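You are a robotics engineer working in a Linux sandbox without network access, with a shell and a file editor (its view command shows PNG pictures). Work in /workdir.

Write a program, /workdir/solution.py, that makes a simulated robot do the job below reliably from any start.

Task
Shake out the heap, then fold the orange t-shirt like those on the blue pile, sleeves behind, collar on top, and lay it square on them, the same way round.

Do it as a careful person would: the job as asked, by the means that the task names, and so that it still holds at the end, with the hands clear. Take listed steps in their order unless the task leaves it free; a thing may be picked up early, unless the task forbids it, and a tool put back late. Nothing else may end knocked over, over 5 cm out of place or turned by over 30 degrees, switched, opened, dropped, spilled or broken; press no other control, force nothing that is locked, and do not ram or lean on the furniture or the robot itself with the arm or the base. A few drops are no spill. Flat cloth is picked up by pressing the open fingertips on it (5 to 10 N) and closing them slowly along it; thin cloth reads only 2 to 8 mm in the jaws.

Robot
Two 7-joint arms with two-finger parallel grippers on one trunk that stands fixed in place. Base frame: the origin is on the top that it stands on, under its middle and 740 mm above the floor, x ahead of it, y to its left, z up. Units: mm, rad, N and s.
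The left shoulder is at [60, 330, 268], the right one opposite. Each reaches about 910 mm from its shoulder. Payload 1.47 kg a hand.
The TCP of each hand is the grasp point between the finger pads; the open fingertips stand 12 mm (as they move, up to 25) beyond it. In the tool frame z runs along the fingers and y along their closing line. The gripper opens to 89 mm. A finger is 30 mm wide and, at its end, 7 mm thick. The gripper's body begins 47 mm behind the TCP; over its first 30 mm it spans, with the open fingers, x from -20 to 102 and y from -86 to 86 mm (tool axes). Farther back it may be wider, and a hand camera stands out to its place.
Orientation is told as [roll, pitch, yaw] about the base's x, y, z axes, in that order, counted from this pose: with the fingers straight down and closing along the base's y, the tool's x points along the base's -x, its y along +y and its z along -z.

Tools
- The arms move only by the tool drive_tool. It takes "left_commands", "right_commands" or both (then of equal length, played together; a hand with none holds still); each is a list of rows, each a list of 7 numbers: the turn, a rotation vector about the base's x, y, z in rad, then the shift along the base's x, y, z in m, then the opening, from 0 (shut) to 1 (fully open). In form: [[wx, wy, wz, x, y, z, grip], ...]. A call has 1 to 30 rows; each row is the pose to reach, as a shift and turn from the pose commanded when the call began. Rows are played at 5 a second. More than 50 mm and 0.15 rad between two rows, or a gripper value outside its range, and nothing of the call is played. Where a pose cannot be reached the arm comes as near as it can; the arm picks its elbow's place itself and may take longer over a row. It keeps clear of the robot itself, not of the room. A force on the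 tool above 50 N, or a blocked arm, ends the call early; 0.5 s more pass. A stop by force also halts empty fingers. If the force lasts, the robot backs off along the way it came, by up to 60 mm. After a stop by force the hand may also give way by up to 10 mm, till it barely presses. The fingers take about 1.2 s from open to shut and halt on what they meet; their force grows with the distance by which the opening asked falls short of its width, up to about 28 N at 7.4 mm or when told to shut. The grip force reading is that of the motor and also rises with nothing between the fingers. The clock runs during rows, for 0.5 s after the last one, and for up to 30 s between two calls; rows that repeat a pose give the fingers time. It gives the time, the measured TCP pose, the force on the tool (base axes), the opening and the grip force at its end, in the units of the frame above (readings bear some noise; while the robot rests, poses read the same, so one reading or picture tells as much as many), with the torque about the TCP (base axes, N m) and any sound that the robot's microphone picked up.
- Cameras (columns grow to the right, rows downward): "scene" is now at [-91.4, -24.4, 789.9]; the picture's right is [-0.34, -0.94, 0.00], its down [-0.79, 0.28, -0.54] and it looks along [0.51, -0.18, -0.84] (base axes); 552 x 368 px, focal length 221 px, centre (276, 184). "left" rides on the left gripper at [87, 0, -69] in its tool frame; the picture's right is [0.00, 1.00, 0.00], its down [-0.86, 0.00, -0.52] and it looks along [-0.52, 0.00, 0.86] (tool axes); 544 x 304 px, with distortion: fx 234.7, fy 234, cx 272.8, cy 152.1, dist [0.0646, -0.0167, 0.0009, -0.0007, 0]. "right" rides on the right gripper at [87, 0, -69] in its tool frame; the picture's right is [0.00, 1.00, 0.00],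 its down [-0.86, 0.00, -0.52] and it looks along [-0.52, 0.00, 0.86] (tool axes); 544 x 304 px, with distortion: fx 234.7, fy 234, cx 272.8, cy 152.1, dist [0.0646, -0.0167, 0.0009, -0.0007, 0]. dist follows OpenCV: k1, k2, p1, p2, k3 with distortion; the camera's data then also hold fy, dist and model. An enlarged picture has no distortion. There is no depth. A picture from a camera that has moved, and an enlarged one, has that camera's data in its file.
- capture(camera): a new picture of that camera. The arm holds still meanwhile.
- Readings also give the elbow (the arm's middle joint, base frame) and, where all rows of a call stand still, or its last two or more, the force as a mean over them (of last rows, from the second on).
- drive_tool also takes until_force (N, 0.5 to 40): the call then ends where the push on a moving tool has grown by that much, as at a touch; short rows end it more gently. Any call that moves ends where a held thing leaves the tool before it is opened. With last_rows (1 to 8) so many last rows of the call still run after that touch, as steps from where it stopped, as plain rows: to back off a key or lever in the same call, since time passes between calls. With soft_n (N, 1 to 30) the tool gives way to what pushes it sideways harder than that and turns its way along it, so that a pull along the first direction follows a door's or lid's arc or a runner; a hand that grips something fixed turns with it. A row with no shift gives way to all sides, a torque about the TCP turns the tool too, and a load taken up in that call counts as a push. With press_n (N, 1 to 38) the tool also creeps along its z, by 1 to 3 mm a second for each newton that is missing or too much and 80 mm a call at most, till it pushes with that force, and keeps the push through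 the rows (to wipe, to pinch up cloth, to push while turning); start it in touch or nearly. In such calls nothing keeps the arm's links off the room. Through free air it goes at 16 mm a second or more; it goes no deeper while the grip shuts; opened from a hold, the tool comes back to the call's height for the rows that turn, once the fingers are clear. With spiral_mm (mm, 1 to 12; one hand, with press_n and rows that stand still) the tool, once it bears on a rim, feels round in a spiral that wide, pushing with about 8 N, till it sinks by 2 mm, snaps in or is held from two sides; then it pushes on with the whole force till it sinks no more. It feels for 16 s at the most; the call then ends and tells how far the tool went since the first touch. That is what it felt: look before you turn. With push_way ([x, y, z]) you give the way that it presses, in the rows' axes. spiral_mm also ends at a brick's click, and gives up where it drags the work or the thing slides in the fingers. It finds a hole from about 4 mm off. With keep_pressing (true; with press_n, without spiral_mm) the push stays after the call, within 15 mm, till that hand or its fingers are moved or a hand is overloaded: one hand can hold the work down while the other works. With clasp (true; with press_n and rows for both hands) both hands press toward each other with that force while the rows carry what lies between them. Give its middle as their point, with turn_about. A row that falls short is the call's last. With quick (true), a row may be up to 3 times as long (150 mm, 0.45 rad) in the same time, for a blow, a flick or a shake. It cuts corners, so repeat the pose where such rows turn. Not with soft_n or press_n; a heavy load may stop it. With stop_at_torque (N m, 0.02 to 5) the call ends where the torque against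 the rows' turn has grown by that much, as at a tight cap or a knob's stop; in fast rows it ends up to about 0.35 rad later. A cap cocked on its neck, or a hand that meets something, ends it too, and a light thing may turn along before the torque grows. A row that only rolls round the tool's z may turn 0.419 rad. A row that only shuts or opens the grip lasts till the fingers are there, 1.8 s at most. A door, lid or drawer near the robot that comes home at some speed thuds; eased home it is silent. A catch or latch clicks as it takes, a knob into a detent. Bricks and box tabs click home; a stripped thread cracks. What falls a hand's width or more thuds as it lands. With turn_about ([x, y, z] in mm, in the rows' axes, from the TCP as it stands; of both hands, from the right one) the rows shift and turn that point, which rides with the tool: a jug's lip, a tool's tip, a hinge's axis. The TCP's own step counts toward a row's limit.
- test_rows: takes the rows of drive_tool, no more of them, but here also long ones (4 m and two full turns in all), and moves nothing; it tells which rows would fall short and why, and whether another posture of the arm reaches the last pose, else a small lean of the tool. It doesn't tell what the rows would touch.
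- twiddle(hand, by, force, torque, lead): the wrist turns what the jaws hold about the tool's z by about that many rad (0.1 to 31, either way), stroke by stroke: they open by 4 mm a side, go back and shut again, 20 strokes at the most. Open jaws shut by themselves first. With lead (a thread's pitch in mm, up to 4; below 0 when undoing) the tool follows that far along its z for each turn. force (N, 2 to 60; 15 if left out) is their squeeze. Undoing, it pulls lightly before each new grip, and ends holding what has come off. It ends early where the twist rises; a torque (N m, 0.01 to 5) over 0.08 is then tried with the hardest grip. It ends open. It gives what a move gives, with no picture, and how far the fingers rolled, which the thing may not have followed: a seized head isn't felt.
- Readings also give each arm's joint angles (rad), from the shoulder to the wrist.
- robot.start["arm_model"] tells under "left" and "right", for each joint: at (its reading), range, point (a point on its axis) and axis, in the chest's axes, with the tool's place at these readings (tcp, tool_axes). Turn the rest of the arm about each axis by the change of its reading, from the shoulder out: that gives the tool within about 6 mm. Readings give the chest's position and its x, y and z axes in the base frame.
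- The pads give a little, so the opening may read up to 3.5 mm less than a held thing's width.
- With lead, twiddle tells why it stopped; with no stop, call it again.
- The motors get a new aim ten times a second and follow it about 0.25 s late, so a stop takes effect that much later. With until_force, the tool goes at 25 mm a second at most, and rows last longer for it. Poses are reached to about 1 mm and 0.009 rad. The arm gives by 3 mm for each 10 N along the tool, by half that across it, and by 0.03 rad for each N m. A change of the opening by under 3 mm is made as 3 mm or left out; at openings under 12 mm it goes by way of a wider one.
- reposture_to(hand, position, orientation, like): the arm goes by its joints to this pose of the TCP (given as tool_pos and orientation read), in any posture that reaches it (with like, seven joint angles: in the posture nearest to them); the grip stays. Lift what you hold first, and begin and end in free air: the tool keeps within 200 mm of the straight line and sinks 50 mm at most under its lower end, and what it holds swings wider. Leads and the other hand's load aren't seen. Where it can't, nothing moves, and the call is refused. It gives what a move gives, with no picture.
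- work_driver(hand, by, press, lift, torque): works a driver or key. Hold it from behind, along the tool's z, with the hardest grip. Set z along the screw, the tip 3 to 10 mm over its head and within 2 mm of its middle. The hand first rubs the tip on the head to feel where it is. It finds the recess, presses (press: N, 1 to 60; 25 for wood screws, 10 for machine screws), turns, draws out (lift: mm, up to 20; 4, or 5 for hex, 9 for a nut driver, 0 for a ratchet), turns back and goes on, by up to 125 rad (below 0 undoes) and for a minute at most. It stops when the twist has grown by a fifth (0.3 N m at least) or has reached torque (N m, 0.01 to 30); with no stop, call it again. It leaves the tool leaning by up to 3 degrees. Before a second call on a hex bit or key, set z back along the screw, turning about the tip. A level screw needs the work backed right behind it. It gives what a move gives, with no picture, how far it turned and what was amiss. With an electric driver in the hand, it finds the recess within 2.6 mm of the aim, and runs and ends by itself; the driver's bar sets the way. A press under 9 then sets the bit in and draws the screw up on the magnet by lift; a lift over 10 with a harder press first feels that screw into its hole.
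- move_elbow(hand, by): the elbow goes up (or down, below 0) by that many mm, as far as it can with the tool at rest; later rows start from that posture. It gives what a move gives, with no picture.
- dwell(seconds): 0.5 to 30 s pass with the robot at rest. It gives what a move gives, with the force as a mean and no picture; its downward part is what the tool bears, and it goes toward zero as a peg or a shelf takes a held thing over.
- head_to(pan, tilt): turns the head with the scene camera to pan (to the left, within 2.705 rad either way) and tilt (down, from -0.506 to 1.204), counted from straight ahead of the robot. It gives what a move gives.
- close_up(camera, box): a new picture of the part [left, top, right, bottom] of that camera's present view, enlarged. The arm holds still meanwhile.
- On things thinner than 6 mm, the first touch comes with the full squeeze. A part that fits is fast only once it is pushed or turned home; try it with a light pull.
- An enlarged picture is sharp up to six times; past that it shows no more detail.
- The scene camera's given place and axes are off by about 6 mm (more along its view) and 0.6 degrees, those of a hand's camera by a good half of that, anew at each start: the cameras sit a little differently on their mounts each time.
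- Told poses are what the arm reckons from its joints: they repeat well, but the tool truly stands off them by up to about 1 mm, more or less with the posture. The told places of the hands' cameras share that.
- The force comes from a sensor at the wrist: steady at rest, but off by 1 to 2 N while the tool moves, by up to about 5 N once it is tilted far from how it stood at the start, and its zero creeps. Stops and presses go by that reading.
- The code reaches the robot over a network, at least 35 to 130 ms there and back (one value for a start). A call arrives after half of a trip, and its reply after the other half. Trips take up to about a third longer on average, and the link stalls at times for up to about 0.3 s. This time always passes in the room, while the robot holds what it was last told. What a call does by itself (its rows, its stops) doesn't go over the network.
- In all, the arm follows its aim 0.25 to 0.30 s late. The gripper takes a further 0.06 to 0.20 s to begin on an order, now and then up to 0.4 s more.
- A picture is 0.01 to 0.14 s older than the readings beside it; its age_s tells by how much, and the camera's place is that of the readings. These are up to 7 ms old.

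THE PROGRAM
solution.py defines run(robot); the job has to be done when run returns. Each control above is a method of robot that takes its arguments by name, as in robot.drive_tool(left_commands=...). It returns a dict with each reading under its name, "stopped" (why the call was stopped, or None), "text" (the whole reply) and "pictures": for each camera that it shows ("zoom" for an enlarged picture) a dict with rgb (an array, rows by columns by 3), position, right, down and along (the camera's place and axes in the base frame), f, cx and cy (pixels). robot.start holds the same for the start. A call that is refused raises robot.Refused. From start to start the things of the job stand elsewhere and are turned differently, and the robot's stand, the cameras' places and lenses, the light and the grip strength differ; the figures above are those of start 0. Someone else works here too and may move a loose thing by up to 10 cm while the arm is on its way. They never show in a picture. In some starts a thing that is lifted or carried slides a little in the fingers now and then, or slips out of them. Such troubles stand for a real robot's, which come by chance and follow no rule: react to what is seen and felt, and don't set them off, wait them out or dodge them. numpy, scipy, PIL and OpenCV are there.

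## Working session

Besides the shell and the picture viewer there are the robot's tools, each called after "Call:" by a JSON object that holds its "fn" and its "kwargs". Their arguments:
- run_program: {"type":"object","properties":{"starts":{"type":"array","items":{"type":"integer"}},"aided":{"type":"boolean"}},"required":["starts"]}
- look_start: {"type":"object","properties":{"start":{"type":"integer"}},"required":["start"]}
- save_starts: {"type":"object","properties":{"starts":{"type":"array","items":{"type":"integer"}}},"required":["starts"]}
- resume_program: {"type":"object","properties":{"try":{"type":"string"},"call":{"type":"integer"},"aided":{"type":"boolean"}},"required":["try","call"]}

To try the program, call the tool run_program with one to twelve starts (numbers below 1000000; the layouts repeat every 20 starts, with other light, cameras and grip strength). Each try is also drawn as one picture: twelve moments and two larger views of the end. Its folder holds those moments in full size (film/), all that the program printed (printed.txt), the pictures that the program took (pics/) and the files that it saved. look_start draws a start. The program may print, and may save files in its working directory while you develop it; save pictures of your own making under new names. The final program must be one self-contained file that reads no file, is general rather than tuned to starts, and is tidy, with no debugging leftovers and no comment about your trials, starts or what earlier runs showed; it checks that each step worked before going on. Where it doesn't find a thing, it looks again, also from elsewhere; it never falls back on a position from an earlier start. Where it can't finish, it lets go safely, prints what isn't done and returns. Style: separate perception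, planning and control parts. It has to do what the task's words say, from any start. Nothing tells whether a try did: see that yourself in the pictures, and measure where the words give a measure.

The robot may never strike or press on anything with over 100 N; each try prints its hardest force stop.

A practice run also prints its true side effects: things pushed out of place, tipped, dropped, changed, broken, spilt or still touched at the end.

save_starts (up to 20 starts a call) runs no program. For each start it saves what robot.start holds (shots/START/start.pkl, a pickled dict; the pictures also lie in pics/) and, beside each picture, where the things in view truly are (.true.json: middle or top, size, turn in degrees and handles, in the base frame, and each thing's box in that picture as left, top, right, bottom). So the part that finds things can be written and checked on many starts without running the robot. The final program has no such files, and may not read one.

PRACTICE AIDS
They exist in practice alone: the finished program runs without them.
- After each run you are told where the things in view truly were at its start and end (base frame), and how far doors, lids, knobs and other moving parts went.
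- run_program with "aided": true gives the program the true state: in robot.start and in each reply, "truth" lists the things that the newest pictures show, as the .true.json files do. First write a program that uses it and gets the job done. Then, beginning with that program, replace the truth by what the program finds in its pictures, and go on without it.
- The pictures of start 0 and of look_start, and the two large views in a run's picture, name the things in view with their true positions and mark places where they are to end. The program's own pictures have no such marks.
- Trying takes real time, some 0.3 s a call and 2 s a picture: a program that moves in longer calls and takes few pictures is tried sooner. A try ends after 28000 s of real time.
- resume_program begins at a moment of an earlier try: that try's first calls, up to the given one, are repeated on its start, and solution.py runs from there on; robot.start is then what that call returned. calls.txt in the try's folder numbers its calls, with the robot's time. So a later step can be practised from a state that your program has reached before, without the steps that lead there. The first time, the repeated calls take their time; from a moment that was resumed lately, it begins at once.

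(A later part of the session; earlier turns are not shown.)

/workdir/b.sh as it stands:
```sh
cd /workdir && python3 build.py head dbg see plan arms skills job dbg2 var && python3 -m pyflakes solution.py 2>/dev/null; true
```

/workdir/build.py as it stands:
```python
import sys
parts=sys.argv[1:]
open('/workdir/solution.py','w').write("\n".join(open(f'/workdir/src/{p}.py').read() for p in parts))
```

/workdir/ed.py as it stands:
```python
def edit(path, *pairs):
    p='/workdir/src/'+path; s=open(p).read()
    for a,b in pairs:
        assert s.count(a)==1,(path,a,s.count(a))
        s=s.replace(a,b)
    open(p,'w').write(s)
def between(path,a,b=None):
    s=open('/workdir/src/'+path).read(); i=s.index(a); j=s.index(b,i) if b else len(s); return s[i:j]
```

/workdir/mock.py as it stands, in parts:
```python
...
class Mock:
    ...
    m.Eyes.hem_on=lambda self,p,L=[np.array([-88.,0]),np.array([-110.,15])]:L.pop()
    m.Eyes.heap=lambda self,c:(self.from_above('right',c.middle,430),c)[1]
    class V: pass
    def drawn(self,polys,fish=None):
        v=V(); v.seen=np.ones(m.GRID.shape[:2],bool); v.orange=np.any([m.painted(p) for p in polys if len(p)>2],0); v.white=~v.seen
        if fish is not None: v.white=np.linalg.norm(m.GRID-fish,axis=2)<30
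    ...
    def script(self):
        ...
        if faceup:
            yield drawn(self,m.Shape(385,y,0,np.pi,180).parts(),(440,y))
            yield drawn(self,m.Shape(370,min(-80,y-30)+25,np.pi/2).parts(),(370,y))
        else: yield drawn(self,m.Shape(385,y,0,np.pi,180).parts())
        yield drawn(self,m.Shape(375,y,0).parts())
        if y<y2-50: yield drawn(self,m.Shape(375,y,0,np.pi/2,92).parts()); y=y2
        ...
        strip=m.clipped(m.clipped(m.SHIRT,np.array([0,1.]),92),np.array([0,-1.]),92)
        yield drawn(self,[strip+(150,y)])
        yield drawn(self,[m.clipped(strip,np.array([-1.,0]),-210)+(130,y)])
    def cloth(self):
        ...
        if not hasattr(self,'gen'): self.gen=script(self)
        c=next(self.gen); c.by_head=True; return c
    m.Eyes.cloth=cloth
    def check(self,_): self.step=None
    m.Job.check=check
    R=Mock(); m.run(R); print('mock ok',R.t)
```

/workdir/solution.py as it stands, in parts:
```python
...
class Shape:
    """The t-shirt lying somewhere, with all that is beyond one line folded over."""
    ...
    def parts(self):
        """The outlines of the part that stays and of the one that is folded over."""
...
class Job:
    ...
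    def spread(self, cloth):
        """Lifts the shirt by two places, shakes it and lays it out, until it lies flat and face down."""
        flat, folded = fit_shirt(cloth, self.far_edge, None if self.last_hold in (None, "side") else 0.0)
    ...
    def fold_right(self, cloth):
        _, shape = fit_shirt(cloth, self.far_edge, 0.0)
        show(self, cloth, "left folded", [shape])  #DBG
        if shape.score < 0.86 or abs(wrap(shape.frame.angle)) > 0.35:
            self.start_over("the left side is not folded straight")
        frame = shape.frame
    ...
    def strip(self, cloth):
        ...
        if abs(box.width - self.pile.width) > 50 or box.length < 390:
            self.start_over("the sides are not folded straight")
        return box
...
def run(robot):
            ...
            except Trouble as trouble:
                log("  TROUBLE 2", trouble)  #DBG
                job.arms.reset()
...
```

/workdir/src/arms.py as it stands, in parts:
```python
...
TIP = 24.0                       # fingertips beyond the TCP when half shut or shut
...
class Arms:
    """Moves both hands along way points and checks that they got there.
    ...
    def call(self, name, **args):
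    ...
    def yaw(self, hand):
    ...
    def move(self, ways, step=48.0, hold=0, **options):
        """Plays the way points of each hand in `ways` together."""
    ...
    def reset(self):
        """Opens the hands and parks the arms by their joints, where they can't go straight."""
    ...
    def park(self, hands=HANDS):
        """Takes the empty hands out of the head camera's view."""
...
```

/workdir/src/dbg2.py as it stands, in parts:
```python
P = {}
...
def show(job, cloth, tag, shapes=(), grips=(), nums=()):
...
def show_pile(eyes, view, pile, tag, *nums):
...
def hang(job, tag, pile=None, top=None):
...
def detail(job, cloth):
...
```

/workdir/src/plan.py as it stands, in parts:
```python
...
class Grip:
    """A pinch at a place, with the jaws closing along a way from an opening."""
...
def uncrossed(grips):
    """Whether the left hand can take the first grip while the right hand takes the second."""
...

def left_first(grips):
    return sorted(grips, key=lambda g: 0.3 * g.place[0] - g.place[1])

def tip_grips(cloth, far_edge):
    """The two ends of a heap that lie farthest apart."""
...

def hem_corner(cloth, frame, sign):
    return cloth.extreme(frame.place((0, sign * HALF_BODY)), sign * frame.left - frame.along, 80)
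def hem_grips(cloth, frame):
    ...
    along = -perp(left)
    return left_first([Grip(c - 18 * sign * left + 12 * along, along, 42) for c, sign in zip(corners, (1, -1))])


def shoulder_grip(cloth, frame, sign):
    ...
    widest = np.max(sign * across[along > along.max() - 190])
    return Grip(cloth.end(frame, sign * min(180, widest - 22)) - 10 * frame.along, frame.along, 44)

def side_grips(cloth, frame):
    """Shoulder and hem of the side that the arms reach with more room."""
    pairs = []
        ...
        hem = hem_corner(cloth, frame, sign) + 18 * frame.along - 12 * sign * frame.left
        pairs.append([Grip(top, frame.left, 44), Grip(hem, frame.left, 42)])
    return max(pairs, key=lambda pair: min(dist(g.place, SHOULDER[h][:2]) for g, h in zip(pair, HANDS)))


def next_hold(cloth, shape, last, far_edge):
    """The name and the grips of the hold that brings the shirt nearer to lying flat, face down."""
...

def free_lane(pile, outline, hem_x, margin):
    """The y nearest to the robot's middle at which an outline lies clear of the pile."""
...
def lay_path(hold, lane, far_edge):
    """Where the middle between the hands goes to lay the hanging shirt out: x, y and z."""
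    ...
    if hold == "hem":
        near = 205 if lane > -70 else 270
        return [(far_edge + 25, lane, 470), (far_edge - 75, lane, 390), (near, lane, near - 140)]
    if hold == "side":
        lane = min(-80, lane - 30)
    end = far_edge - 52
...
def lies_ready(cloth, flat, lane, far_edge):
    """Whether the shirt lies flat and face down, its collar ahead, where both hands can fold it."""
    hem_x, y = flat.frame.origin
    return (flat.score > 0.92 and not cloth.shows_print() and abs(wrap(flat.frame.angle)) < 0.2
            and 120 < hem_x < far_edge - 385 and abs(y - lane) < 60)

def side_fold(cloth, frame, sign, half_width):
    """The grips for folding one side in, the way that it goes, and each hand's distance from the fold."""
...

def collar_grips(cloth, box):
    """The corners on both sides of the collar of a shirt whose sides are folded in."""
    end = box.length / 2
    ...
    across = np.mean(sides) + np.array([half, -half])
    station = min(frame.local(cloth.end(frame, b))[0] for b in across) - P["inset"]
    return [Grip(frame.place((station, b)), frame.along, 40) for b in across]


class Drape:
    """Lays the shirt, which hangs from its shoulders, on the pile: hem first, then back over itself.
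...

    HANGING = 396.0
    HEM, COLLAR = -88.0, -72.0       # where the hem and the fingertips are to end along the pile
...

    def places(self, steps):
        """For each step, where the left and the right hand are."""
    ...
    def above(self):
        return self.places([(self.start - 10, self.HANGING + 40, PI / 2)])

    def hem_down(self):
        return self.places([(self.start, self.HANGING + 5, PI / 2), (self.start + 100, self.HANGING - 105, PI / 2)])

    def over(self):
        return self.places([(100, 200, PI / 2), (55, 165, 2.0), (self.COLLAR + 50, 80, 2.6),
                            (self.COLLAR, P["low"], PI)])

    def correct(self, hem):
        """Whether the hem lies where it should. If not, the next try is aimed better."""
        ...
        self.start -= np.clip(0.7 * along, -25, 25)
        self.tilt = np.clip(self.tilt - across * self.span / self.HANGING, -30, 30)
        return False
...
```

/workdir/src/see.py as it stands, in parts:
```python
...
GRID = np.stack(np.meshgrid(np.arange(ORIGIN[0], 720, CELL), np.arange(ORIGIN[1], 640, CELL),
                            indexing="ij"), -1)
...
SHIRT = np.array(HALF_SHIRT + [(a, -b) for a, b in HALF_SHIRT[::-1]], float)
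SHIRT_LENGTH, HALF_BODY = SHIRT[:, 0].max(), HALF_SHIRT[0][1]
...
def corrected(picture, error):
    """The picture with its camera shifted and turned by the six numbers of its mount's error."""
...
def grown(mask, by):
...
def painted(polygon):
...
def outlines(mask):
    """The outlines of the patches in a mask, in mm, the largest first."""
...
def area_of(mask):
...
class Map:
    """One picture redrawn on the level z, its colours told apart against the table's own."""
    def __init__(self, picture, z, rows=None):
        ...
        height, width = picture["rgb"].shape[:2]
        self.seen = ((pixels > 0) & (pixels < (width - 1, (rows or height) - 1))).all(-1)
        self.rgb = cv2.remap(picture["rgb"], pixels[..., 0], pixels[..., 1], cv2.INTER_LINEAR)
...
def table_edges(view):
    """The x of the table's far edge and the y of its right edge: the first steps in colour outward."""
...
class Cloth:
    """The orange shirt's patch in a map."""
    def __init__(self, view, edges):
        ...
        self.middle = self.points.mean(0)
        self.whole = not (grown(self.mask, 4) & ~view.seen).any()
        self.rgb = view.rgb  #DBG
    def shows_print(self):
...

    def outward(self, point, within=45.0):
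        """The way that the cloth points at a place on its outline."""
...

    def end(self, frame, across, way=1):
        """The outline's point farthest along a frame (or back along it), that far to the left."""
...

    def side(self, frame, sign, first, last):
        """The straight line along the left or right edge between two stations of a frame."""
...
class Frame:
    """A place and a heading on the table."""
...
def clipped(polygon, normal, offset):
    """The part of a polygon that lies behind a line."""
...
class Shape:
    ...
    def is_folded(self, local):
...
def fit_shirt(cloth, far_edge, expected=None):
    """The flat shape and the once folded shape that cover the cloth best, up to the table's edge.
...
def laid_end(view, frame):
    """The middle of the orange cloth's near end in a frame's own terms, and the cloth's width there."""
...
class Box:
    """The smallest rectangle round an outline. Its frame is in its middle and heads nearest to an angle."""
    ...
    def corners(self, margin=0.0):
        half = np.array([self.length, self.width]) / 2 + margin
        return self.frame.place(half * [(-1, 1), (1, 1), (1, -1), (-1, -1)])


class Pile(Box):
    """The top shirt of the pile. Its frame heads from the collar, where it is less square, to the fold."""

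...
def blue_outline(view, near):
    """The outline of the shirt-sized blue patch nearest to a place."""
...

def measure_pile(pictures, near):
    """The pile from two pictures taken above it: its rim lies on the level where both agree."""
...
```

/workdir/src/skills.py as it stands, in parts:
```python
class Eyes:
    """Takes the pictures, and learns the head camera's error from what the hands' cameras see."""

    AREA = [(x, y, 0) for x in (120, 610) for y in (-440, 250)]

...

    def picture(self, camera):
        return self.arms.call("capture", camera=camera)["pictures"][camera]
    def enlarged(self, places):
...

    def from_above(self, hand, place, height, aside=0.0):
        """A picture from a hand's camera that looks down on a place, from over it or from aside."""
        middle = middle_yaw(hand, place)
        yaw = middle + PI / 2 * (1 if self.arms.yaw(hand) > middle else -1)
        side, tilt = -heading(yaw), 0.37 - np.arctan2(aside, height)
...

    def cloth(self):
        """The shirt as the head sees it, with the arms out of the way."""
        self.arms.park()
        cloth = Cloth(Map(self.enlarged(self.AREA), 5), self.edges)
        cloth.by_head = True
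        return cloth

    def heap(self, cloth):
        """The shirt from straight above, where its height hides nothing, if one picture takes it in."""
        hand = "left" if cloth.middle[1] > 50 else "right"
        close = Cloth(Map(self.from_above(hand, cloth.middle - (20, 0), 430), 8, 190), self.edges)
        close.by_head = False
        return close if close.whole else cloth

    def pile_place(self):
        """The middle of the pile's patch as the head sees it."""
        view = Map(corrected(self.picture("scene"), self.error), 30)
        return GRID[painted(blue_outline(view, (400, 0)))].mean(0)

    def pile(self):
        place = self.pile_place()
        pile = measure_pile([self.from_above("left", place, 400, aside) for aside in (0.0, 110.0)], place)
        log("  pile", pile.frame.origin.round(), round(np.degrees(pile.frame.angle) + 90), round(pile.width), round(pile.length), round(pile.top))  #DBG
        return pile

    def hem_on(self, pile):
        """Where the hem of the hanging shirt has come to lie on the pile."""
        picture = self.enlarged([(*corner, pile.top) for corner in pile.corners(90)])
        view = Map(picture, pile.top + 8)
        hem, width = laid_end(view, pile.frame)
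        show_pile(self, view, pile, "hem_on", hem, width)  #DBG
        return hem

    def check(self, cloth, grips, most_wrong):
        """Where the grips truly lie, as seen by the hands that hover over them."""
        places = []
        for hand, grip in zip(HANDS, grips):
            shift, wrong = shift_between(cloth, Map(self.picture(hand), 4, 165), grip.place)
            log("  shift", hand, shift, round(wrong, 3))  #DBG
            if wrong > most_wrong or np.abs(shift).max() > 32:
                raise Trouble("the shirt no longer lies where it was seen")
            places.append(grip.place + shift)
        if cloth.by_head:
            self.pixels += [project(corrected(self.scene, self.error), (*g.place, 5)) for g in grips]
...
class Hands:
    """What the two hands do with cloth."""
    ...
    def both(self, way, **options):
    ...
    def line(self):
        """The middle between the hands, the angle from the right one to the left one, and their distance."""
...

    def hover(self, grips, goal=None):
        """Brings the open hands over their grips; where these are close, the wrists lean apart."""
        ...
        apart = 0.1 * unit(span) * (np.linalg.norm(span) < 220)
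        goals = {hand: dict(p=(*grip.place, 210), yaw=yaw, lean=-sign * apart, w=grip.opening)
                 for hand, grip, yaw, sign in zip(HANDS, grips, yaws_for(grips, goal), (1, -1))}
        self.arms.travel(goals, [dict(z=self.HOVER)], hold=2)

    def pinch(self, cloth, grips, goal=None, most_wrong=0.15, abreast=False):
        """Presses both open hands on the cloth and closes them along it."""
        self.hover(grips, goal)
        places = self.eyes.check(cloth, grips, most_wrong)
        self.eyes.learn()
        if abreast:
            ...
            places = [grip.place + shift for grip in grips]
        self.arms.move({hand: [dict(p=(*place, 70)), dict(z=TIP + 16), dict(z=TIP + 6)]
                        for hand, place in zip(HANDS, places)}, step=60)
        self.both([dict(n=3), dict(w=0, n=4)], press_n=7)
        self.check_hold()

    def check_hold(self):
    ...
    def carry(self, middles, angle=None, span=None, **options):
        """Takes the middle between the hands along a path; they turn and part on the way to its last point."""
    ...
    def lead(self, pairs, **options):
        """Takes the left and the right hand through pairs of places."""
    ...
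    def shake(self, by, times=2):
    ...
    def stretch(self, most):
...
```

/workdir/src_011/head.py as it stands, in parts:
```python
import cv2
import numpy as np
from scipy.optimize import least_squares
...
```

View /workdir/tmp/s.png

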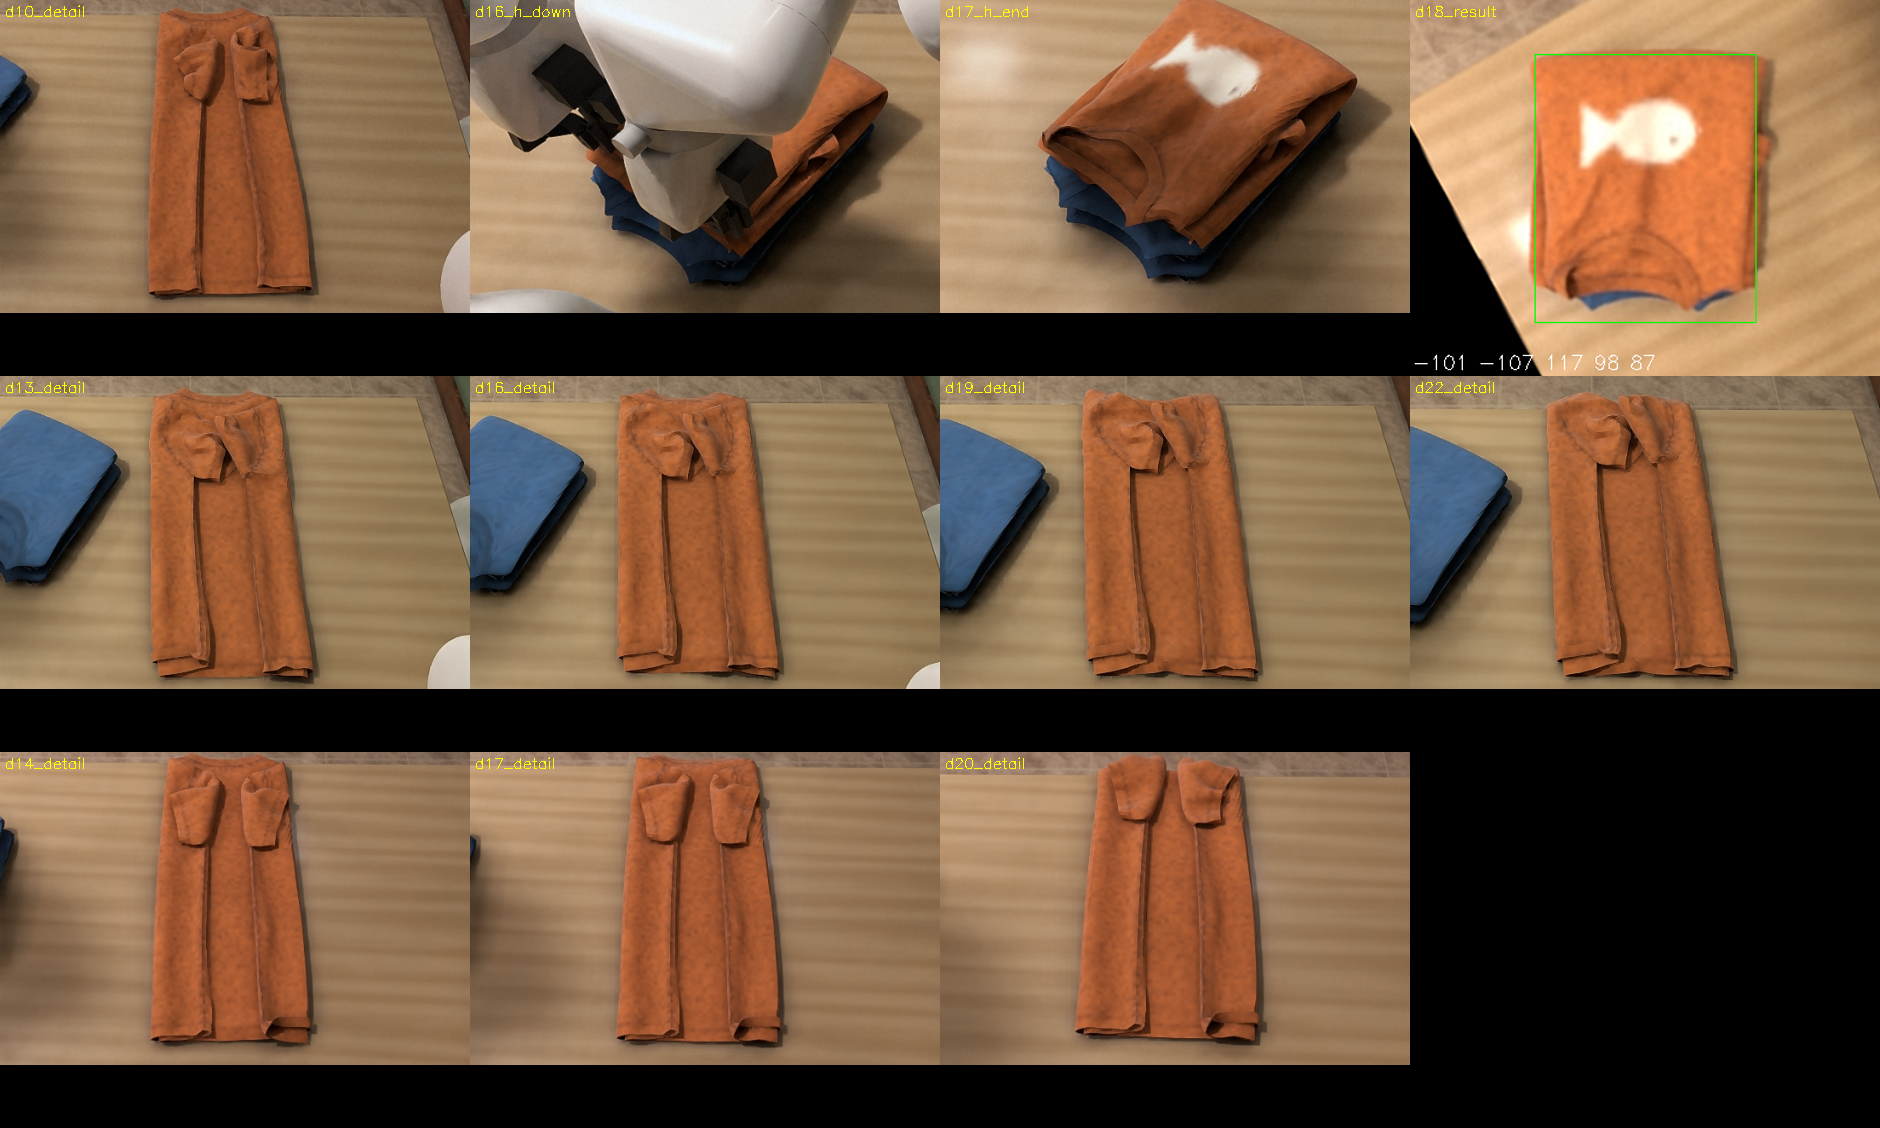

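```bash
cd /workdir && cp -r src src_013 && cat > tmp/e1.py <<'E'
from ed import edit, between
# ---- see
edit('see.py',
('''        self.seen = ((pixels''','''        self.z = z
        self.seen = ((pixels'''),
('''        self.whole = not''','''        self.z = view.z
        self.whole = not'''),
('''    def side(self, frame, sign, first, last):''','''    def length(self, frame, across):
        return dist(self.end(frame, across), self.end(frame, across, -1))

    def side(self, frame, sign, first, last):'''),
('''        return self.frame.place(half * [(-1, 1), (1, 1), (1, -1), (-1, -1)])
''','''        return self.frame.place(half * [(-1, 1), (1, 1), (1, -1), (-1, -1)])

    def covers(self, points, margin=0.0):
        return (np.abs(self.frame.local(points)) < np.array([self.length, self.width]) / 2 + margin).all(-1)
'''),
(between('see.py','def measure_pile'),'''def middle_of(outline):
    return GRID[painted(outline)].mean(0)


def measure_pile(aside, above, turned, near):
    """The pile from three pictures of a hand's camera.

    Its rim lies on the level where the views from aside and from above agree. The view with the hand
    turned half round cancels the error of the camera's mount.
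    """
    def outline(picture, z):
        return blue_outline(Map(picture, z), near)

    low, high = 20.0, 60.0
    gap, later = (middle_of(outline(above, z)) - middle_of(outline(aside, z)) for z in (low, high))
    rim = low - (high - low) * (gap @ (later - gap)) / dist(later, gap) ** 2
    if not 5 < rim < 150:
        raise Trouble("the pile's height is unclear")
    first, second, third = (outline(picture, rim) for picture in (aside, above, turned))
    shift = (middle_of(third) - middle_of(second)) / 2
    return Pile(outlines(painted(first) & painted(second))[0] + shift, rim + 10.0)


def faults_of(outline, shows_print, pile):
    """What is wrong with the folded shirt that has this outline, if it is to lie square on the pile."""
    local = pile.frame.local(outline)
    half = np.array([pile.length, pile.width]) / 2 + 3
    beyond = np.array([local.max(0), -local.min(0)]) - half
    box = Box(outline, pile.frame.angle)
    log("  FAULTS beyond", beyond.round().tolist(), "size", beyond.sum(0).round(), "fill", round(box.fill, 2), "turn", round(wrap(box.frame.angle - pile.frame.angle), 2))  #DBG
    faults = {"its front is not on top": not shows_print,
              "its edges are off the pile's": np.abs(beyond).max() > 24,
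              "its size is not the pile's": np.abs(beyond.sum(0)).max() > 26,
              "it is not square": box.fill < 0.8}
    return [fault for fault, found in faults.items() if found]
'''))
# ---- plan
edit('plan.py',
(between('plan.py','def tip_grips','def hem_corner'),'''def tip_grips(cloth, room, attempt):
    """The two ends of a heap that lie farthest apart in some room; later attempts take a third corner in."""
    patches = outlines(cloth.mask & room)
    if not patches:
        raise Trouble("the shirt lies out of reach")
    rim = np.vstack(patches)
    gaps = np.linalg.norm(rim[:, None] - rim, axis=2)
    tips = [rim[i] for i in np.unravel_index(np.argmax(gaps), gaps.shape)]
    third = rim[np.argmax(np.abs((rim - tips[0]) @ perp(tips[1] - tips[0])))]
    if attempt % 3 and dist(third, tips[attempt % 3 - 1]) > 210:
        tips = [third, tips[attempt % 3 - 1]]
    ways = [unit(p - GRID[cloth.mask & room & (np.linalg.norm(GRID - p, axis=2) < 45)].mean(0)) for p in tips]
    inset = np.clip((dist(*tips) - 150) / 2, 0, 20)
    return left_first([Grip(p - inset * way, perp(way), 55) for p, way in zip(tips, ways)])


'''),
('''    return left_first([Grip(c - 18 * sign * left + 12 * along, along, 42) for c, sign in zip(corners, (1, -1))])
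''','''    return [Grip(c - 18 * sign * left + 12 * along, along, 42) for c, sign in zip(corners, (1, -1))]
'''),
('''min(180, widest - 22)''','''min(P["shoulder"], widest - 22)'''),
(between('plan.py','def next_hold','def free_lane'),'''def next_hold(cloth, shape, last):
    """The name and the grips of the hold that brings the shirt nearer to lying flat, face down."""
    if last != "hem" and not shape.is_folded([(30, 140), (30, -140)]).any():
        name, grips = "hem", hem_grips(cloth, shape.frame)
    else:
        name, grips = "shoulders", [shoulder_grip(cloth, shape.frame, sign) for sign in (1, -1)]
    if shape.is_folded([(330, 0)]).any() or last == "tips":
        return name, left_first(grips)
    if cloth.shows_print():
        grips.reverse()
    if uncrossed(grips):
        return name, grips
    sideways = side_grips(cloth, shape.frame)
    return ("side", sideways) if uncrossed(sideways) else (name, grips[::-1])


'''),
('''        near = 205 if lane > -70 else 270
        return [(far_edge + 25, lane, 470), (far_edge - 75, lane, 390), (near, lane, near - 140)]
''','''        return [(far_edge + 25, lane, 470), (far_edge - 75, lane, 390), (205, lane, 65)]
'''),
(between('plan.py','''    return (flat.score > 0.92''','def side_fold'),'''    shortest = min(cloth.length(flat.frame, across) for across in (-85, 0, 85))
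    log("  READY", round(flat.score, 3), round(shortest), round(hem_x), round(y - lane), round(flat.frame.angle, 2))  #DBG
    return (flat.score > 0.91 and shortest > 401 and not cloth.shows_print() and abs(wrap(flat.frame.angle)) < 0.2
            and 120 < hem_x < far_edge - 390 and abs(y - lane) < 60)


'''),
('''def collar_grips(cloth, box):
    """The corners on both sides of the collar of a shirt whose sides are folded in."""''',
'''def collar_grips(cloth, box, far_edge):
    """Grips on both sides of the collar of a shirt whose sides are folded in, and how far it hangs from them."""'''),
('''    station = min(frame.local(cloth.end(frame, b))[0] for b in across) - P["inset"]
    return [Grip(frame.place((station, b)), frame.along, 40) for b in across]
''','''    station = min(frame.local(cloth.end(frame, b))[0] for b in across) - P["inset"]
    station -= max(0.0, max(frame.place((station, b))[0] for b in across) - far_edge - 5)
    hem = frame.local(cloth.end(frame, across.mean(), -1))[0]
    return [Grip(frame.place((station, b)), frame.along, 40) for b in across], station - hem - 14
'''),
(between('plan.py','    HANGING = 396.0','    def places'),'''    HEM = -76.0                      # where the hem is to lie along the pile

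    def __init__(self, pile, span, hanging):
        self.frame, self.top, self.span, self.hanging = pile.frame, pile.top, span, hanging
        self.start, self.tilt = self.HEM + 35, 0.0
        self.end = SHIRT_LENGTH - hanging - P["end"]

'''),
('self.HANGING + 40','self.hanging + 40'),
('''self.HANGING + 5, PI / 2), (self.start + 100, self.HANGING - 105''','''self.hanging + 5, PI / 2), (self.start + 100, self.hanging - 105'''),
('''        return self.places([(100, 200, PI / 2), (55, 165, 2.0), (self.COLLAR + 50, 80, 2.6),
                            (self.COLLAR, P["low"], PI)])''','''        return self.places([(105, 205, PI / 2), (55, 170, 2.0), (self.end + 50, 80, 2.6), (self.end, P["low"], PI)])'''),
('self.span / self.HANGING','self.span / self.hanging'),
)
edit('see.py',(between('see.py','    def outward','    def end('),''))
# ---- skills
edit('skills.py',
(between('skills.py','    AREA = [','    def picture'),'''    AREA = [(x, y, 0) for x in (120, 625) for y in (-440, 250)]
    WIDE = [(x, y, 0) for x in (80, 625) for y in (-440, 560)]

    def __init__(self, arms):
        self.arms = arms
        self.error, self.pixels, self.places = np.zeros(6), [], []
        self.scene = self.bare = self.edges = self.pile_patch = self.seen_by_head = None

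    def survey(self, pan, tilt):
        """Aims the head, and finds the table's edges."""
        self.arms.park()
        self.arms.call("head_to", pan=pan, tilt=tilt)
        self.error, self.pixels, self.places = np.zeros(6), [], []
        self.scene = self.picture("scene")
        self.bare = self.enlarged(self.AREA)
        self.edges = table_edges(Map(self.bare, 0))

'''),
('''height, aside=0.0):''','''height, aside=0.0, turned=False):'''),
('''(1 if self.arms.yaw(hand) > middle else -1)''','''(1 if (self.arms.yaw(hand) > middle) != turned else -1)'''),
(between('skills.py','    def cloth(self)','    def check(self'),'''    def cloth(self):
        """The shirt as the head sees it, with the arms out of the way; failing that, as a hand sees it."""
        self.arms.park()
        for area in (self.AREA, self.WIDE):
            with suppress(Trouble):
                self.seen_by_head = Cloth(Map(self.enlarged(area), 5), self.edges)
                if self.seen_by_head.whole or area is self.WIDE:
                    return self.seen_by_head
        for y in (-300, -50, 200):
            with suppress(Trouble):
                return self.heap(np.array([330.0, y]), 8)
        raise Trouble("the orange shirt is nowhere in view")

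    def heap(self, place, z):
        """The shirt from straight above, where its height hides nothing."""
        hand = "left" if place[1] > 50 else "right"
        return Cloth(Map(self.from_above(hand, place, 430), z, 190), self.edges)

    def blue_by_head(self):
        return Map(corrected(self.picture("scene"), self.error), 30)

    def pile(self):
        self.arms.park()
        outline = blue_outline(self.blue_by_head(), (400, 0))
        place = middle_of(outline)
        views = ((110.0, False), (0.0, False), (0.0, True))
        pile = measure_pile(*[self.from_above("left", place, 400, *view) for view in views], place)
        self.pile_patch = painted(outline)
        log("  pile", pile.frame.origin.round(), round(np.degrees(pile.frame.angle) + 90), round(pile.width), round(pile.length), round(pile.top))  #DBG
        return pile

    def pile_moved(self):
        """Whether the head sees blue cloth beside the place where the pile was."""
        beside = grown(self.pile_patch, 60) & ~grown(self.pile_patch, 12)
        log("  beside", area_of(self.blue_by_head().blue & beside))  #DBG
        return area_of(self.blue_by_head().blue & beside) > 1200

    def hem_on(self, pile):
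        """Where the hem of the hanging shirt has come to lie on the pile."""
        picture = self.enlarged([(*corner, pile.top) for corner in pile.corners(90)])
        view = Map(picture, pile.top + 8)
        hem, width = laid_end(view, pile.frame)
        show_pile(self, view, pile, "hem_on", hem, width)  #DBG
        return hem

    def faults(self, pile):
        """What is wrong with the shirt on the pile, seen from above with the hand turned both ways."""
        views = [Map(self.from_above("left", pile.frame.origin, 420, turned=turned), pile.top + 25, 190)
                 for turned in (False, True)]
        first, second = (Cloth(view, self.edges) for view in views)
        show_pile(self, views[0], pile, "result", 0)  #DBG
        return faults_of(first.outline + (second.middle - first.middle) / 2, first.shows_print(), pile)

'''),
('''Map(self.picture(hand), 4, 165)''','''Map(self.picture(hand), cloth.z, 165)'''),
('if cloth.by_head:','if cloth is self.seen_by_head:'),
('''    def hover(self, grips, goal=None):''','''    def hover(self, grips, goal=None, level=0.0):'''),
('''p=(*grip.place, 210)''','''p=(*grip.place, level + 210)'''),
('''[dict(z=self.HOVER)]''','''[dict(z=level + self.HOVER)]'''),
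(between('skills.py','    def pinch(','        places = self.eyes.check'),'''    def pinch(self, cloth, grips, goal=None, most_wrong=0.15, abreast=False):
        """Presses both open hands on the cloth, draws it back from the table's edge, and closes them along it."""
        level = max(0.0, cloth.z - 8)
        self.hover(grips, goal, level)
'''),
(between('skills.py','        self.arms.move({hand: [dict(p=(*place, 70))','        self.check_hold()'),
'''        self.arms.move({hand: [dict(p=(*place, level + z)) for z in (70, TIP + 16, TIP + 6)]
                        for hand, place in zip(HANDS, places)}, step=60)
        back = np.clip(max(place[0] for place in places) + 26 - self.eyes.edges[0], 0, 45)
        self.both([dict(n=3), dict(by=(-back, 0, 0)), dict(w=0, n=4)], step=12, press_n=7)
'''),
)
edit('head.py',('import cv2\n','from contextlib import suppress\n\nimport cv2\n'))
E
python3 tmp/e1.py 2>&1 | tail -3; PYTHONPATH=. python3 tmp/e1.py 2>&1 | tail -3; diff -rq src src_013
cat > src/job.py <<'E'

class Job:
    """The steps of the task. Each begins with a fresh look, and names the step that is to follow it."""

    HEAD_POSES = ((0.0, 0.9), (0.15, 1.0), (-0.15, 0.8))

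    def __init__(self, robot):
        self.arms = Arms(robot)
        self.eyes = Eyes(self.arms)
        self.hands = Hands(self.arms, self.eyes)
        self.pile = self.last_hold = None
        self.failures = self.heap_holds = 0
        self.step = self.survey

    @property
    def far_edge(self):
        return self.eyes.edges[0]

    def lane(self, outline=SHIRT, margin=25.0):
        return free_lane(self.pile, outline, self.far_edge - 430, margin)

    def start_over(self, reason):
        self.step = self.spread
        self.last_hold = "fold"
        raise Trouble(reason)

    def look(self):
        """The shirt as it lies now. The pile is measured anew if someone has moved it."""
        self.arms.park()
        if self.eyes.pile_moved():
            with suppress(Trouble):
                self.pile = self.eyes.pile()
        return self.eyes.cloth()

    def survey(self):
        self.eyes.survey(*self.HEAD_POSES[self.failures % len(self.HEAD_POSES)])
        self.pile = self.eyes.pile()
        self.step = self.spread

    def heap_hold(self, cloth):
        """A closer view of a shirt that shows no shape, and two places where it can be pinched."""
        if self.pile.covers(cloth.points, 50).mean() > 0.6:
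            cloth = self.eyes.heap(self.pile.frame.origin, self.pile.top + 23)
            room = self.pile.covers(GRID, -10)
        else:
            with suppress(Trouble):
                close = self.eyes.heap(cloth.middle - (20, 0), 8)
                cloth = close if close.whole else cloth
            room = ~self.pile.covers(GRID, 20) & (GRID[..., 0] > 150) & (GRID[..., 0] < self.far_edge + 10)
        return cloth, tip_grips(cloth, room, self.heap_holds + self.failures)

    def spread(self):
        """Lifts the shirt by two places, shakes it and lays it out, until it lies flat and face down."""
        cloth = self.look()
        flat, folded = fit_shirt(cloth, self.far_edge, None if self.last_hold in (None, "side") else 0.0)
        show(self, cloth, "spread", [flat, folded])  #DBG
        if self.last_hold and lies_ready(cloth, flat, self.lane(), self.far_edge):
            self.fold_side(cloth, flat.frame, 1)
            self.step = self.fold_right
            return
        hold, grips = next_hold(cloth, folded, self.last_hold)
        if folded.score < 0.84 or self.failures > 2 or self.pile.covers([g.place for g in grips], 30).any():
            hold, (cloth, grips) = "tips", self.heap_hold(cloth)
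        show(self, cloth, hold, [], grips)  #DBG
        self.hands.pinch(cloth, grips, Frame((350, -50), 0), most_wrong=0.3 if hold == "tips" else 0.15)
        self.last_hold, self.heap_holds = hold, (self.heap_holds + 1) * (hold == "tips")
        self.shake_out(hold)

    def shake_out(self, hold):
        hands, lane = self.hands, self.lane()
        middle, _, span = hands.line()
        hands.carry([middle + (0, 0, 95), (380, max(lane, -100), 480)], PI / 2, span if hold == "tips" else span - 15)
        if hold == "tips":
            hands.shake((0, 0, 120))
        hands.stretch(540 if hold == "tips" else span + 20)
        hands.shake((100, 0, 0) if hold == "hem" else (0, 0, 90))
        path = lay_path(hold, lane, self.far_edge)
        hands.carry(path[:1], hold=3)
        hands.carry(path[1:])
        hands.release(unit(np.subtract(path[-1], path[-2])[:2]), 44)

    def fold_side(self, cloth, frame, sign):
        grips, way, radii = side_fold(cloth, frame, sign, self.pile.width / 2)
        show(self, cloth, "side", [], grips, radii)  #DBG
        self.hands.pinch(cloth, grips)
        self.hands.turn_over(way, radii, P["short"])

    def fold_right(self):
        cloth = self.look()
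        _, shape = fit_shirt(cloth, self.far_edge, 0.0)
        show(self, cloth, "left folded", [shape])  #DBG
        if shape.score < 0.86 or abs(wrap(shape.frame.angle)) > 0.35:
            self.start_over("the left side is not folded straight")
        frame = shape.frame
        lane = self.lane(clipped(SHIRT, np.array([0.0, 1.0]), self.pile.width / 2), 20)
        if frame.origin[1] < lane - 50:
            grips = [Grip(frame.place((a, 68)), frame.along, 30) for a in (330, 60)]
            self.hands.slide(grips, (0, lane - frame.origin[1]))
            return
        self.fold_side(cloth, frame, -1)
        self.step = self.drape

    def drape(self):
        """Lifts the shirt by its shoulders and lays it on the pile, hem first and back over itself."""
        cloth = self.look()
        box = Box(cloth.outline, 0.0)
        show(self, cloth, "strip", [], [], [box.length, box.width, box.fill * 100])  #DBG
        detail(self, cloth)  #DBG
        if abs(box.width - self.pile.width - 4) > 24 or box.length < 400 or box.fill < 0.89:
            self.start_over("the sides are not folded straight")
        self.pile = self.eyes.pile()
        grips, hanging = collar_grips(cloth, box, self.far_edge)
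        show(self, cloth, "drape", [], grips, [hanging])  #DBG
        hands, frame = self.hands, self.pile.frame
        hands.pinch(cloth, grips, Frame(frame.place((-self.pile.length / 3, 0)), frame.angle), abreast=True)
        middle, _, span = hands.line()
        plan = Drape(self.pile, span + P["taut"], hanging)
        high = np.mean(plan.above()[0], axis=0)
        lifted = middle[:2] - box.frame.along * hanging * 0.55
        hands.carry([(*lifted, TIP + hanging * 0.7), (*lifted, high[2])], step=35)
        hang(self, "strip")  #DBG
        hands.carry([high], frame.angle + PI / 2, plan.span, step=30)
        for last_try in (False, False, False, True):
            hands.lead(plan.above(), hold=6)
            way_down = plan.hem_down()
            hands.lead(way_down, step=25)
            if self.eyes.pile_moved():
                raise Trouble("the pile was moved")
            if plan.correct(self.eyes.hem_on(self.pile)) or last_try:
                break
            log("  AIM", round(plan.start), round(plan.tilt))  #DBG
            hands.lead(way_down[:1], step=30)
        hands.lead(plan.over(), step=25)
        hang(self, "down", self.pile)  #DBG
        hands.release(-frame.along, sweep=P["brush"])
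        self.step = self.check

    def check(self):
        self.arms.park()
        hang(self, "end", self.pile, 60)  #DBG
        faults = self.eyes.faults(self.pile)
        self.arms.park()
        if faults and P["redo"]:
            self.start_over("the shirt is on the pile, but " + " and ".join(faults))
        print(faults)  #DBG
        self.step = None

    def recover(self):
        """Frees the hands after a step that went wrong; one that keeps going wrong is given up."""
        self.failures += 1
        if self.failures > 2 and self.step != self.survey:
            self.step = self.spread
        try:
            self.hands.let_go(self.lane() if self.pile else 0.0)
        except Trouble as trouble:
            log("  TROUBLE 2", trouble)  #DBG
            self.arms.reset()


def run(robot):
    job = Job(robot)
    reason = "the shirt would not lie flat"
    for _ in range(P["steps"]):
        try:
            job.step()
            job.failures = 0
        except Trouble as trouble:
            reason = str(trouble)
            log("  TROUBLE", trouble)  #DBG
            print(str(trouble)[:60])  #DBG
            job.recover()
        if job.step is None:
            return
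        if job.failures > 6:
            break
    print("Not done: the shirt is not folded on the pile (%s)." % reason)
E
cat > src/var.py <<'E'
VARIANTS = dict(bias=[0.4], inset=[10], low=[20, 20, 26, 26, 14, 14], sweep=[25], taut=[4], brush=[0, 20, 0, 20, 0, 20], short=[0.45, 0.3, 0.45, 0.3, 0.45, 0.3], end=[135], shoulder=[152], redo=[0], steps=[11])
E
sh b.sh
```

```text
    s=open('/workdir/src/'+path).read(); i=s.index(a); j=s.index(b,i) if b else len(s); return s[i:j]
                                           ~~~~~~~^^^
ValueError: substring not found
Files src/head.py and src_013/head.py differ
Files src/plan.py and src_013/plan.py differ
Files src/see.py and src_013/see.py differ
Files src/skills.py and src_013/skills.py differ
```

```bash
cd /workdir && for f in head see plan skills; do cp src_013/$f.py src/; done && python3 tmp/e1.py && sh b.sh && grep -c "def middle_of" solution.py && python3 - <<'E'
import re
s=open('/workdir/mock.py').read()
s=s.replace("m.Eyes.heap=lambda self,c:(self.from_above('right',c.middle,430),c)[1]","m.Eyes.heap=lambda self,p,z:(self.from_above('right',p,430),self.last)[1]\n    m.Eyes.pile_moved=lambda self:False\n    m.Eyes.faults=lambda self,p:[self.from_above('left',p.frame.origin,420,turned=t) for t in (0,1)] and []")
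s=s.replace("v=V(); v.seen","v=V(); v.z=5; v.seen")
s=s.replace("c=next(self.gen); c.by_head=True; return c","c=self.last=next(self.gen); return c")
s=s.replace("    def check(self,_): self.step=None\n    m.Job.check=check\n","")
s=s.replace("yield drawn(self,m.Shape(385,y,0,np.pi,180).parts(),(440,y))","yield drawn(self,m.Shape(385,y,0).parts(),(440,y))")
s=s.replace("        else: yield drawn(self,m.Shape(385,y,0,np.pi,180).parts())\n","")
s=s.replace("yield drawn(self,m.Shape(375,y,0).parts())","yield drawn(self,m.Shape(395,y,0).parts())").replace("[strip+(150,y)]","[strip+(170,y)]")
open('/workdir/mock.py','w').write(s)
E
for a in "0 375 380 124" "20 401 180 61" "40 417 223 79 f"; do python3 mock.py $a; set -- $a; grep -E "SHOW|TROUBLE|READY|Error|File" tmp/mock_start$1/log.txt | cut -c1-130; done
```

```text
1
lanes -20.0 -20.0
[]
mock ok 119.40000000000006
  SHOW 1 spread 0.346 0.537 [ 349. -175.   18.    0.  400.] [ 665. -296.  161.   90.    0.] print 0.0
  SHOW 2 tips  print 0.0
  SHOW 3 spread 0.855 0.995 [293. -20.   0.   0. 400.] [294. -19.   0.   0.  50.] print 0.0
  READY 0.855 274 293 0 0.0
  SHOW 4 hem  print 0.0
  SHOW 5 spread 0.994 0.994 [169. -19.   0.   0. 400.] [170. -19.   0.  76. 244.] print 0.0
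  READY 0.994 428 169 1 0.0
  SHOW 6 side 105 46 print 0.0
  SHOW 7 left folded 0.995 [151. -21.   0.  90.  92.] print 0.0
  SHOW 8 side 44 105 print 0.0
  SHOW 9 strip 446 184 97 print 0.0
  SHOW 11 drape 406 print 0.0
lanes -220.0 -80.0
[]
mock ok 131.40000000000003
  SHOW 1 spread 0.346 0.537 [ 349. -175.   18.    0.  400.] [ 665. -296.  161.   90.    0.] print 0.0
  SHOW 2 tips  print 0.0
  SHOW 3 spread 0.855 0.991 [ 299. -219.    0.    0.  400.] [ 296. -220.    0.    0.   50.] print 0.0
  READY 0.855 274 299 -9 0.0
  SHOW 4 hem  print 0.0
  SHOW 5 spread 0.991 0.994 [ 169. -221.    0.    0.  400.] [ 169. -221.    0.  274.  214.] print 0.0
  READY 0.991 430 169 -11 0.0
  SHOW 6 side 105 46 print 0.0
  SHOW 7 left folded 0.990 [ 150. -220.    0.   90.   92.] print 0.0
  SHOW 8 left folded 0.995 [151. -81.   0.  90.  92.] print 0.0
  SHOW 9 side 44 105 print 0.0
  SHOW 10 strip 446 184 97 print 0.0
  SHOW 12 drape 406 print 0.0
lanes -140.0 -20.0
[]
mock ok 179.6
  SHOW 1 spread 0.346 0.537 [ 349. -175.   18.    0.  400.] [ 665. -296.  161.   90.    0.] print 0.0
  SHOW 2 tips  print 0.0
  SHOW 3 spread 0.855 0.995 [ 293. -140.    0.    0.  400.] [ 294. -139.    0.    0.   50.] print 0.0
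  READY 0.855 274 293 0 0.0
  SHOW 4 hem  print 0.0
  SHOW 5 spread 0.994 0.994 [ 160. -139.    0.    0.  400.] [ 160. -140.    0.   75.  243.] print 2788.0
  READY 0.994 428 160 1 0.0
  SHOW 6 side  print 2788.0
  SHOW 7 spread 0.996 0.996 [ 372. -370.   90.    0.  400.] [ 371. -370.   90.  351.  225.] print 2788.0
  READY 0.996 428 372 -230 1.57
  SHOW 8 hem  print 2788.0
  SHOW 9 spread 0.994 0.994 [ 169. -139.    0.    0.  400.] [ 170. -139.    0.   76.  244.] print 0.0
  READY 0.994 428 169 1 0.0
  SHOW 10 side 105 46 print 0.0
  SHOW 11 left folded 0.995 [ 151. -141.    0.   90.   92.] print 0.0
  SHOW 12 left folded 0.995 [151. -21.   0.  90.  92.] print 0.0
  SHOW 13 side 44 105 print 0.0
  SHOW 14 strip 446 184 97 print 0.0
  SHOW 16 drape 406 print 0.0
```

```bash
cd /workdir && cat > tmp/e2.py <<'E'
from ed import edit, between
edit('plan.py',
('''def left_first(grips):''','''def reaches(grips):
    return np.array([dist(grip.place, SHOULDER[hand][:2]) for grip, hand in zip(grips, HANDS)])


def left_first(grips):'''),
('''    """Shoulder and hem of the side that the arms reach with more room."""''','''    """Hem and shoulder of the side that the arms reach with more ease."""'''),
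('''[Grip(top, frame.left, 44), Grip(hem, frame.left, 42)]''','''[Grip(hem, frame.left, 42), Grip(top, frame.left, 44)]'''),
('''    return max(pairs, key=lambda pair: min(dist(g.place, SHOULDER[h][:2]) for g, h in zip(pair, HANDS)))''',
'''    return min(pairs, key=lambda pair: np.abs(reaches(pair) - 470).max())'''),
(between('plan.py','def next_hold','def free_lane'),'''def next_hold(cloth, shape, last):
    """The name and the grips of the hold that brings the shirt nearer to lying flat, face down.

    A shirt that lies face up is first laid crosswise, and then taken up from its other side.
    """
    holds = [("shoulders", [shoulder_grip(cloth, shape.frame, sign) for sign in (1, -1)])]
    if last != "hem" and not shape.is_folded([(30, 140), (30, -140)]).any():
        holds.insert(0, ("hem", hem_grips(cloth, shape.frame)))
    if last == "tips" or shape.is_folded([(330, 0)]).any():
        choices = [(name, left_first(grips)) for name, grips in holds]
    else:
        choices = [(name, grips[::-1] if cloth.shows_print() else grips) for name, grips in holds]
    choices += [("side", side_grips(cloth, shape.frame)), (holds[0][0], left_first(holds[0][1]))]
    return next((c for c in choices if uncrossed(c[1]) and reaches(c[1]).max() < 770), choices[-1])


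'''),
('lane = min(-80, lane - 30)','lane = np.clip(lane, -190, -120)'),
)
edit('job.py',('''None if self.last_hold in (None, "side") else 0.0)''','''{None: None, "side": -PI / 2}.get(self.last_hold, 0.0))'''))
E
python3 tmp/e2.py && sh b.sh && sed -i 's/m.Shape(370,min(-80,y-30)+25,np.pi\/2)/m.Shape(370,np.clip(y,-190,-120)-25,-np.pi\/2)/' mock.py && for a in "40 417 223 79 f" "60 361 370 75 f"; do python3 mock.py $a; set -- $a; grep -E "SHOW|TROUBLE|READY|Error|File" tmp/mock_start$1/log.txt | cut -c1-130 | sed -n 6,12p; done
```

```text
lanes -140.0 -20.0
[]
mock ok 177.4
  SHOW 5 spread 0.994 0.994 [ 160. -139.    0.    0.  400.] [ 160. -140.    0.   75.  243.] print 2788.0
  READY 0.994 428 160 1 0.0
  SHOW 6 side  print 2788.0
  SHOW 7 spread 0.996 0.997 [371.  59. -90.   0. 400.] [372.  60. -90.  91. 216.] print 2788.0
  READY 0.996 428 371 199 4.71
  SHOW 8 hem  print 2788.0
  SHOW 9 spread 0.994 0.994 [ 169. -139.    0.    0.  400.] [ 170. -139.    0.   76.  244.] print 0.0
lanes -20.0 -20.0
[]
mock ok 167.00000000000003
  SHOW 5 spread 0.994 0.994 [160. -19.   0.   0. 400.] [160. -20.   0.  75. 243.] print 2788.0
  READY 0.994 428 160 1 0.0
  SHOW 6 side  print 2788.0
  SHOW 7 spread 0.996 0.997 [371.  79. -90.   0. 400.] [372.  80. -90.  91. 216.] print 2788.0
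  READY 0.996 428 371 99 4.71
  SHOW 8 hem  print 2788.0
  SHOW 9 spread 0.994 0.994 [169. -19.   0.   0. 400.] [170. -19.   0.  76. 244.] print 0.0
```

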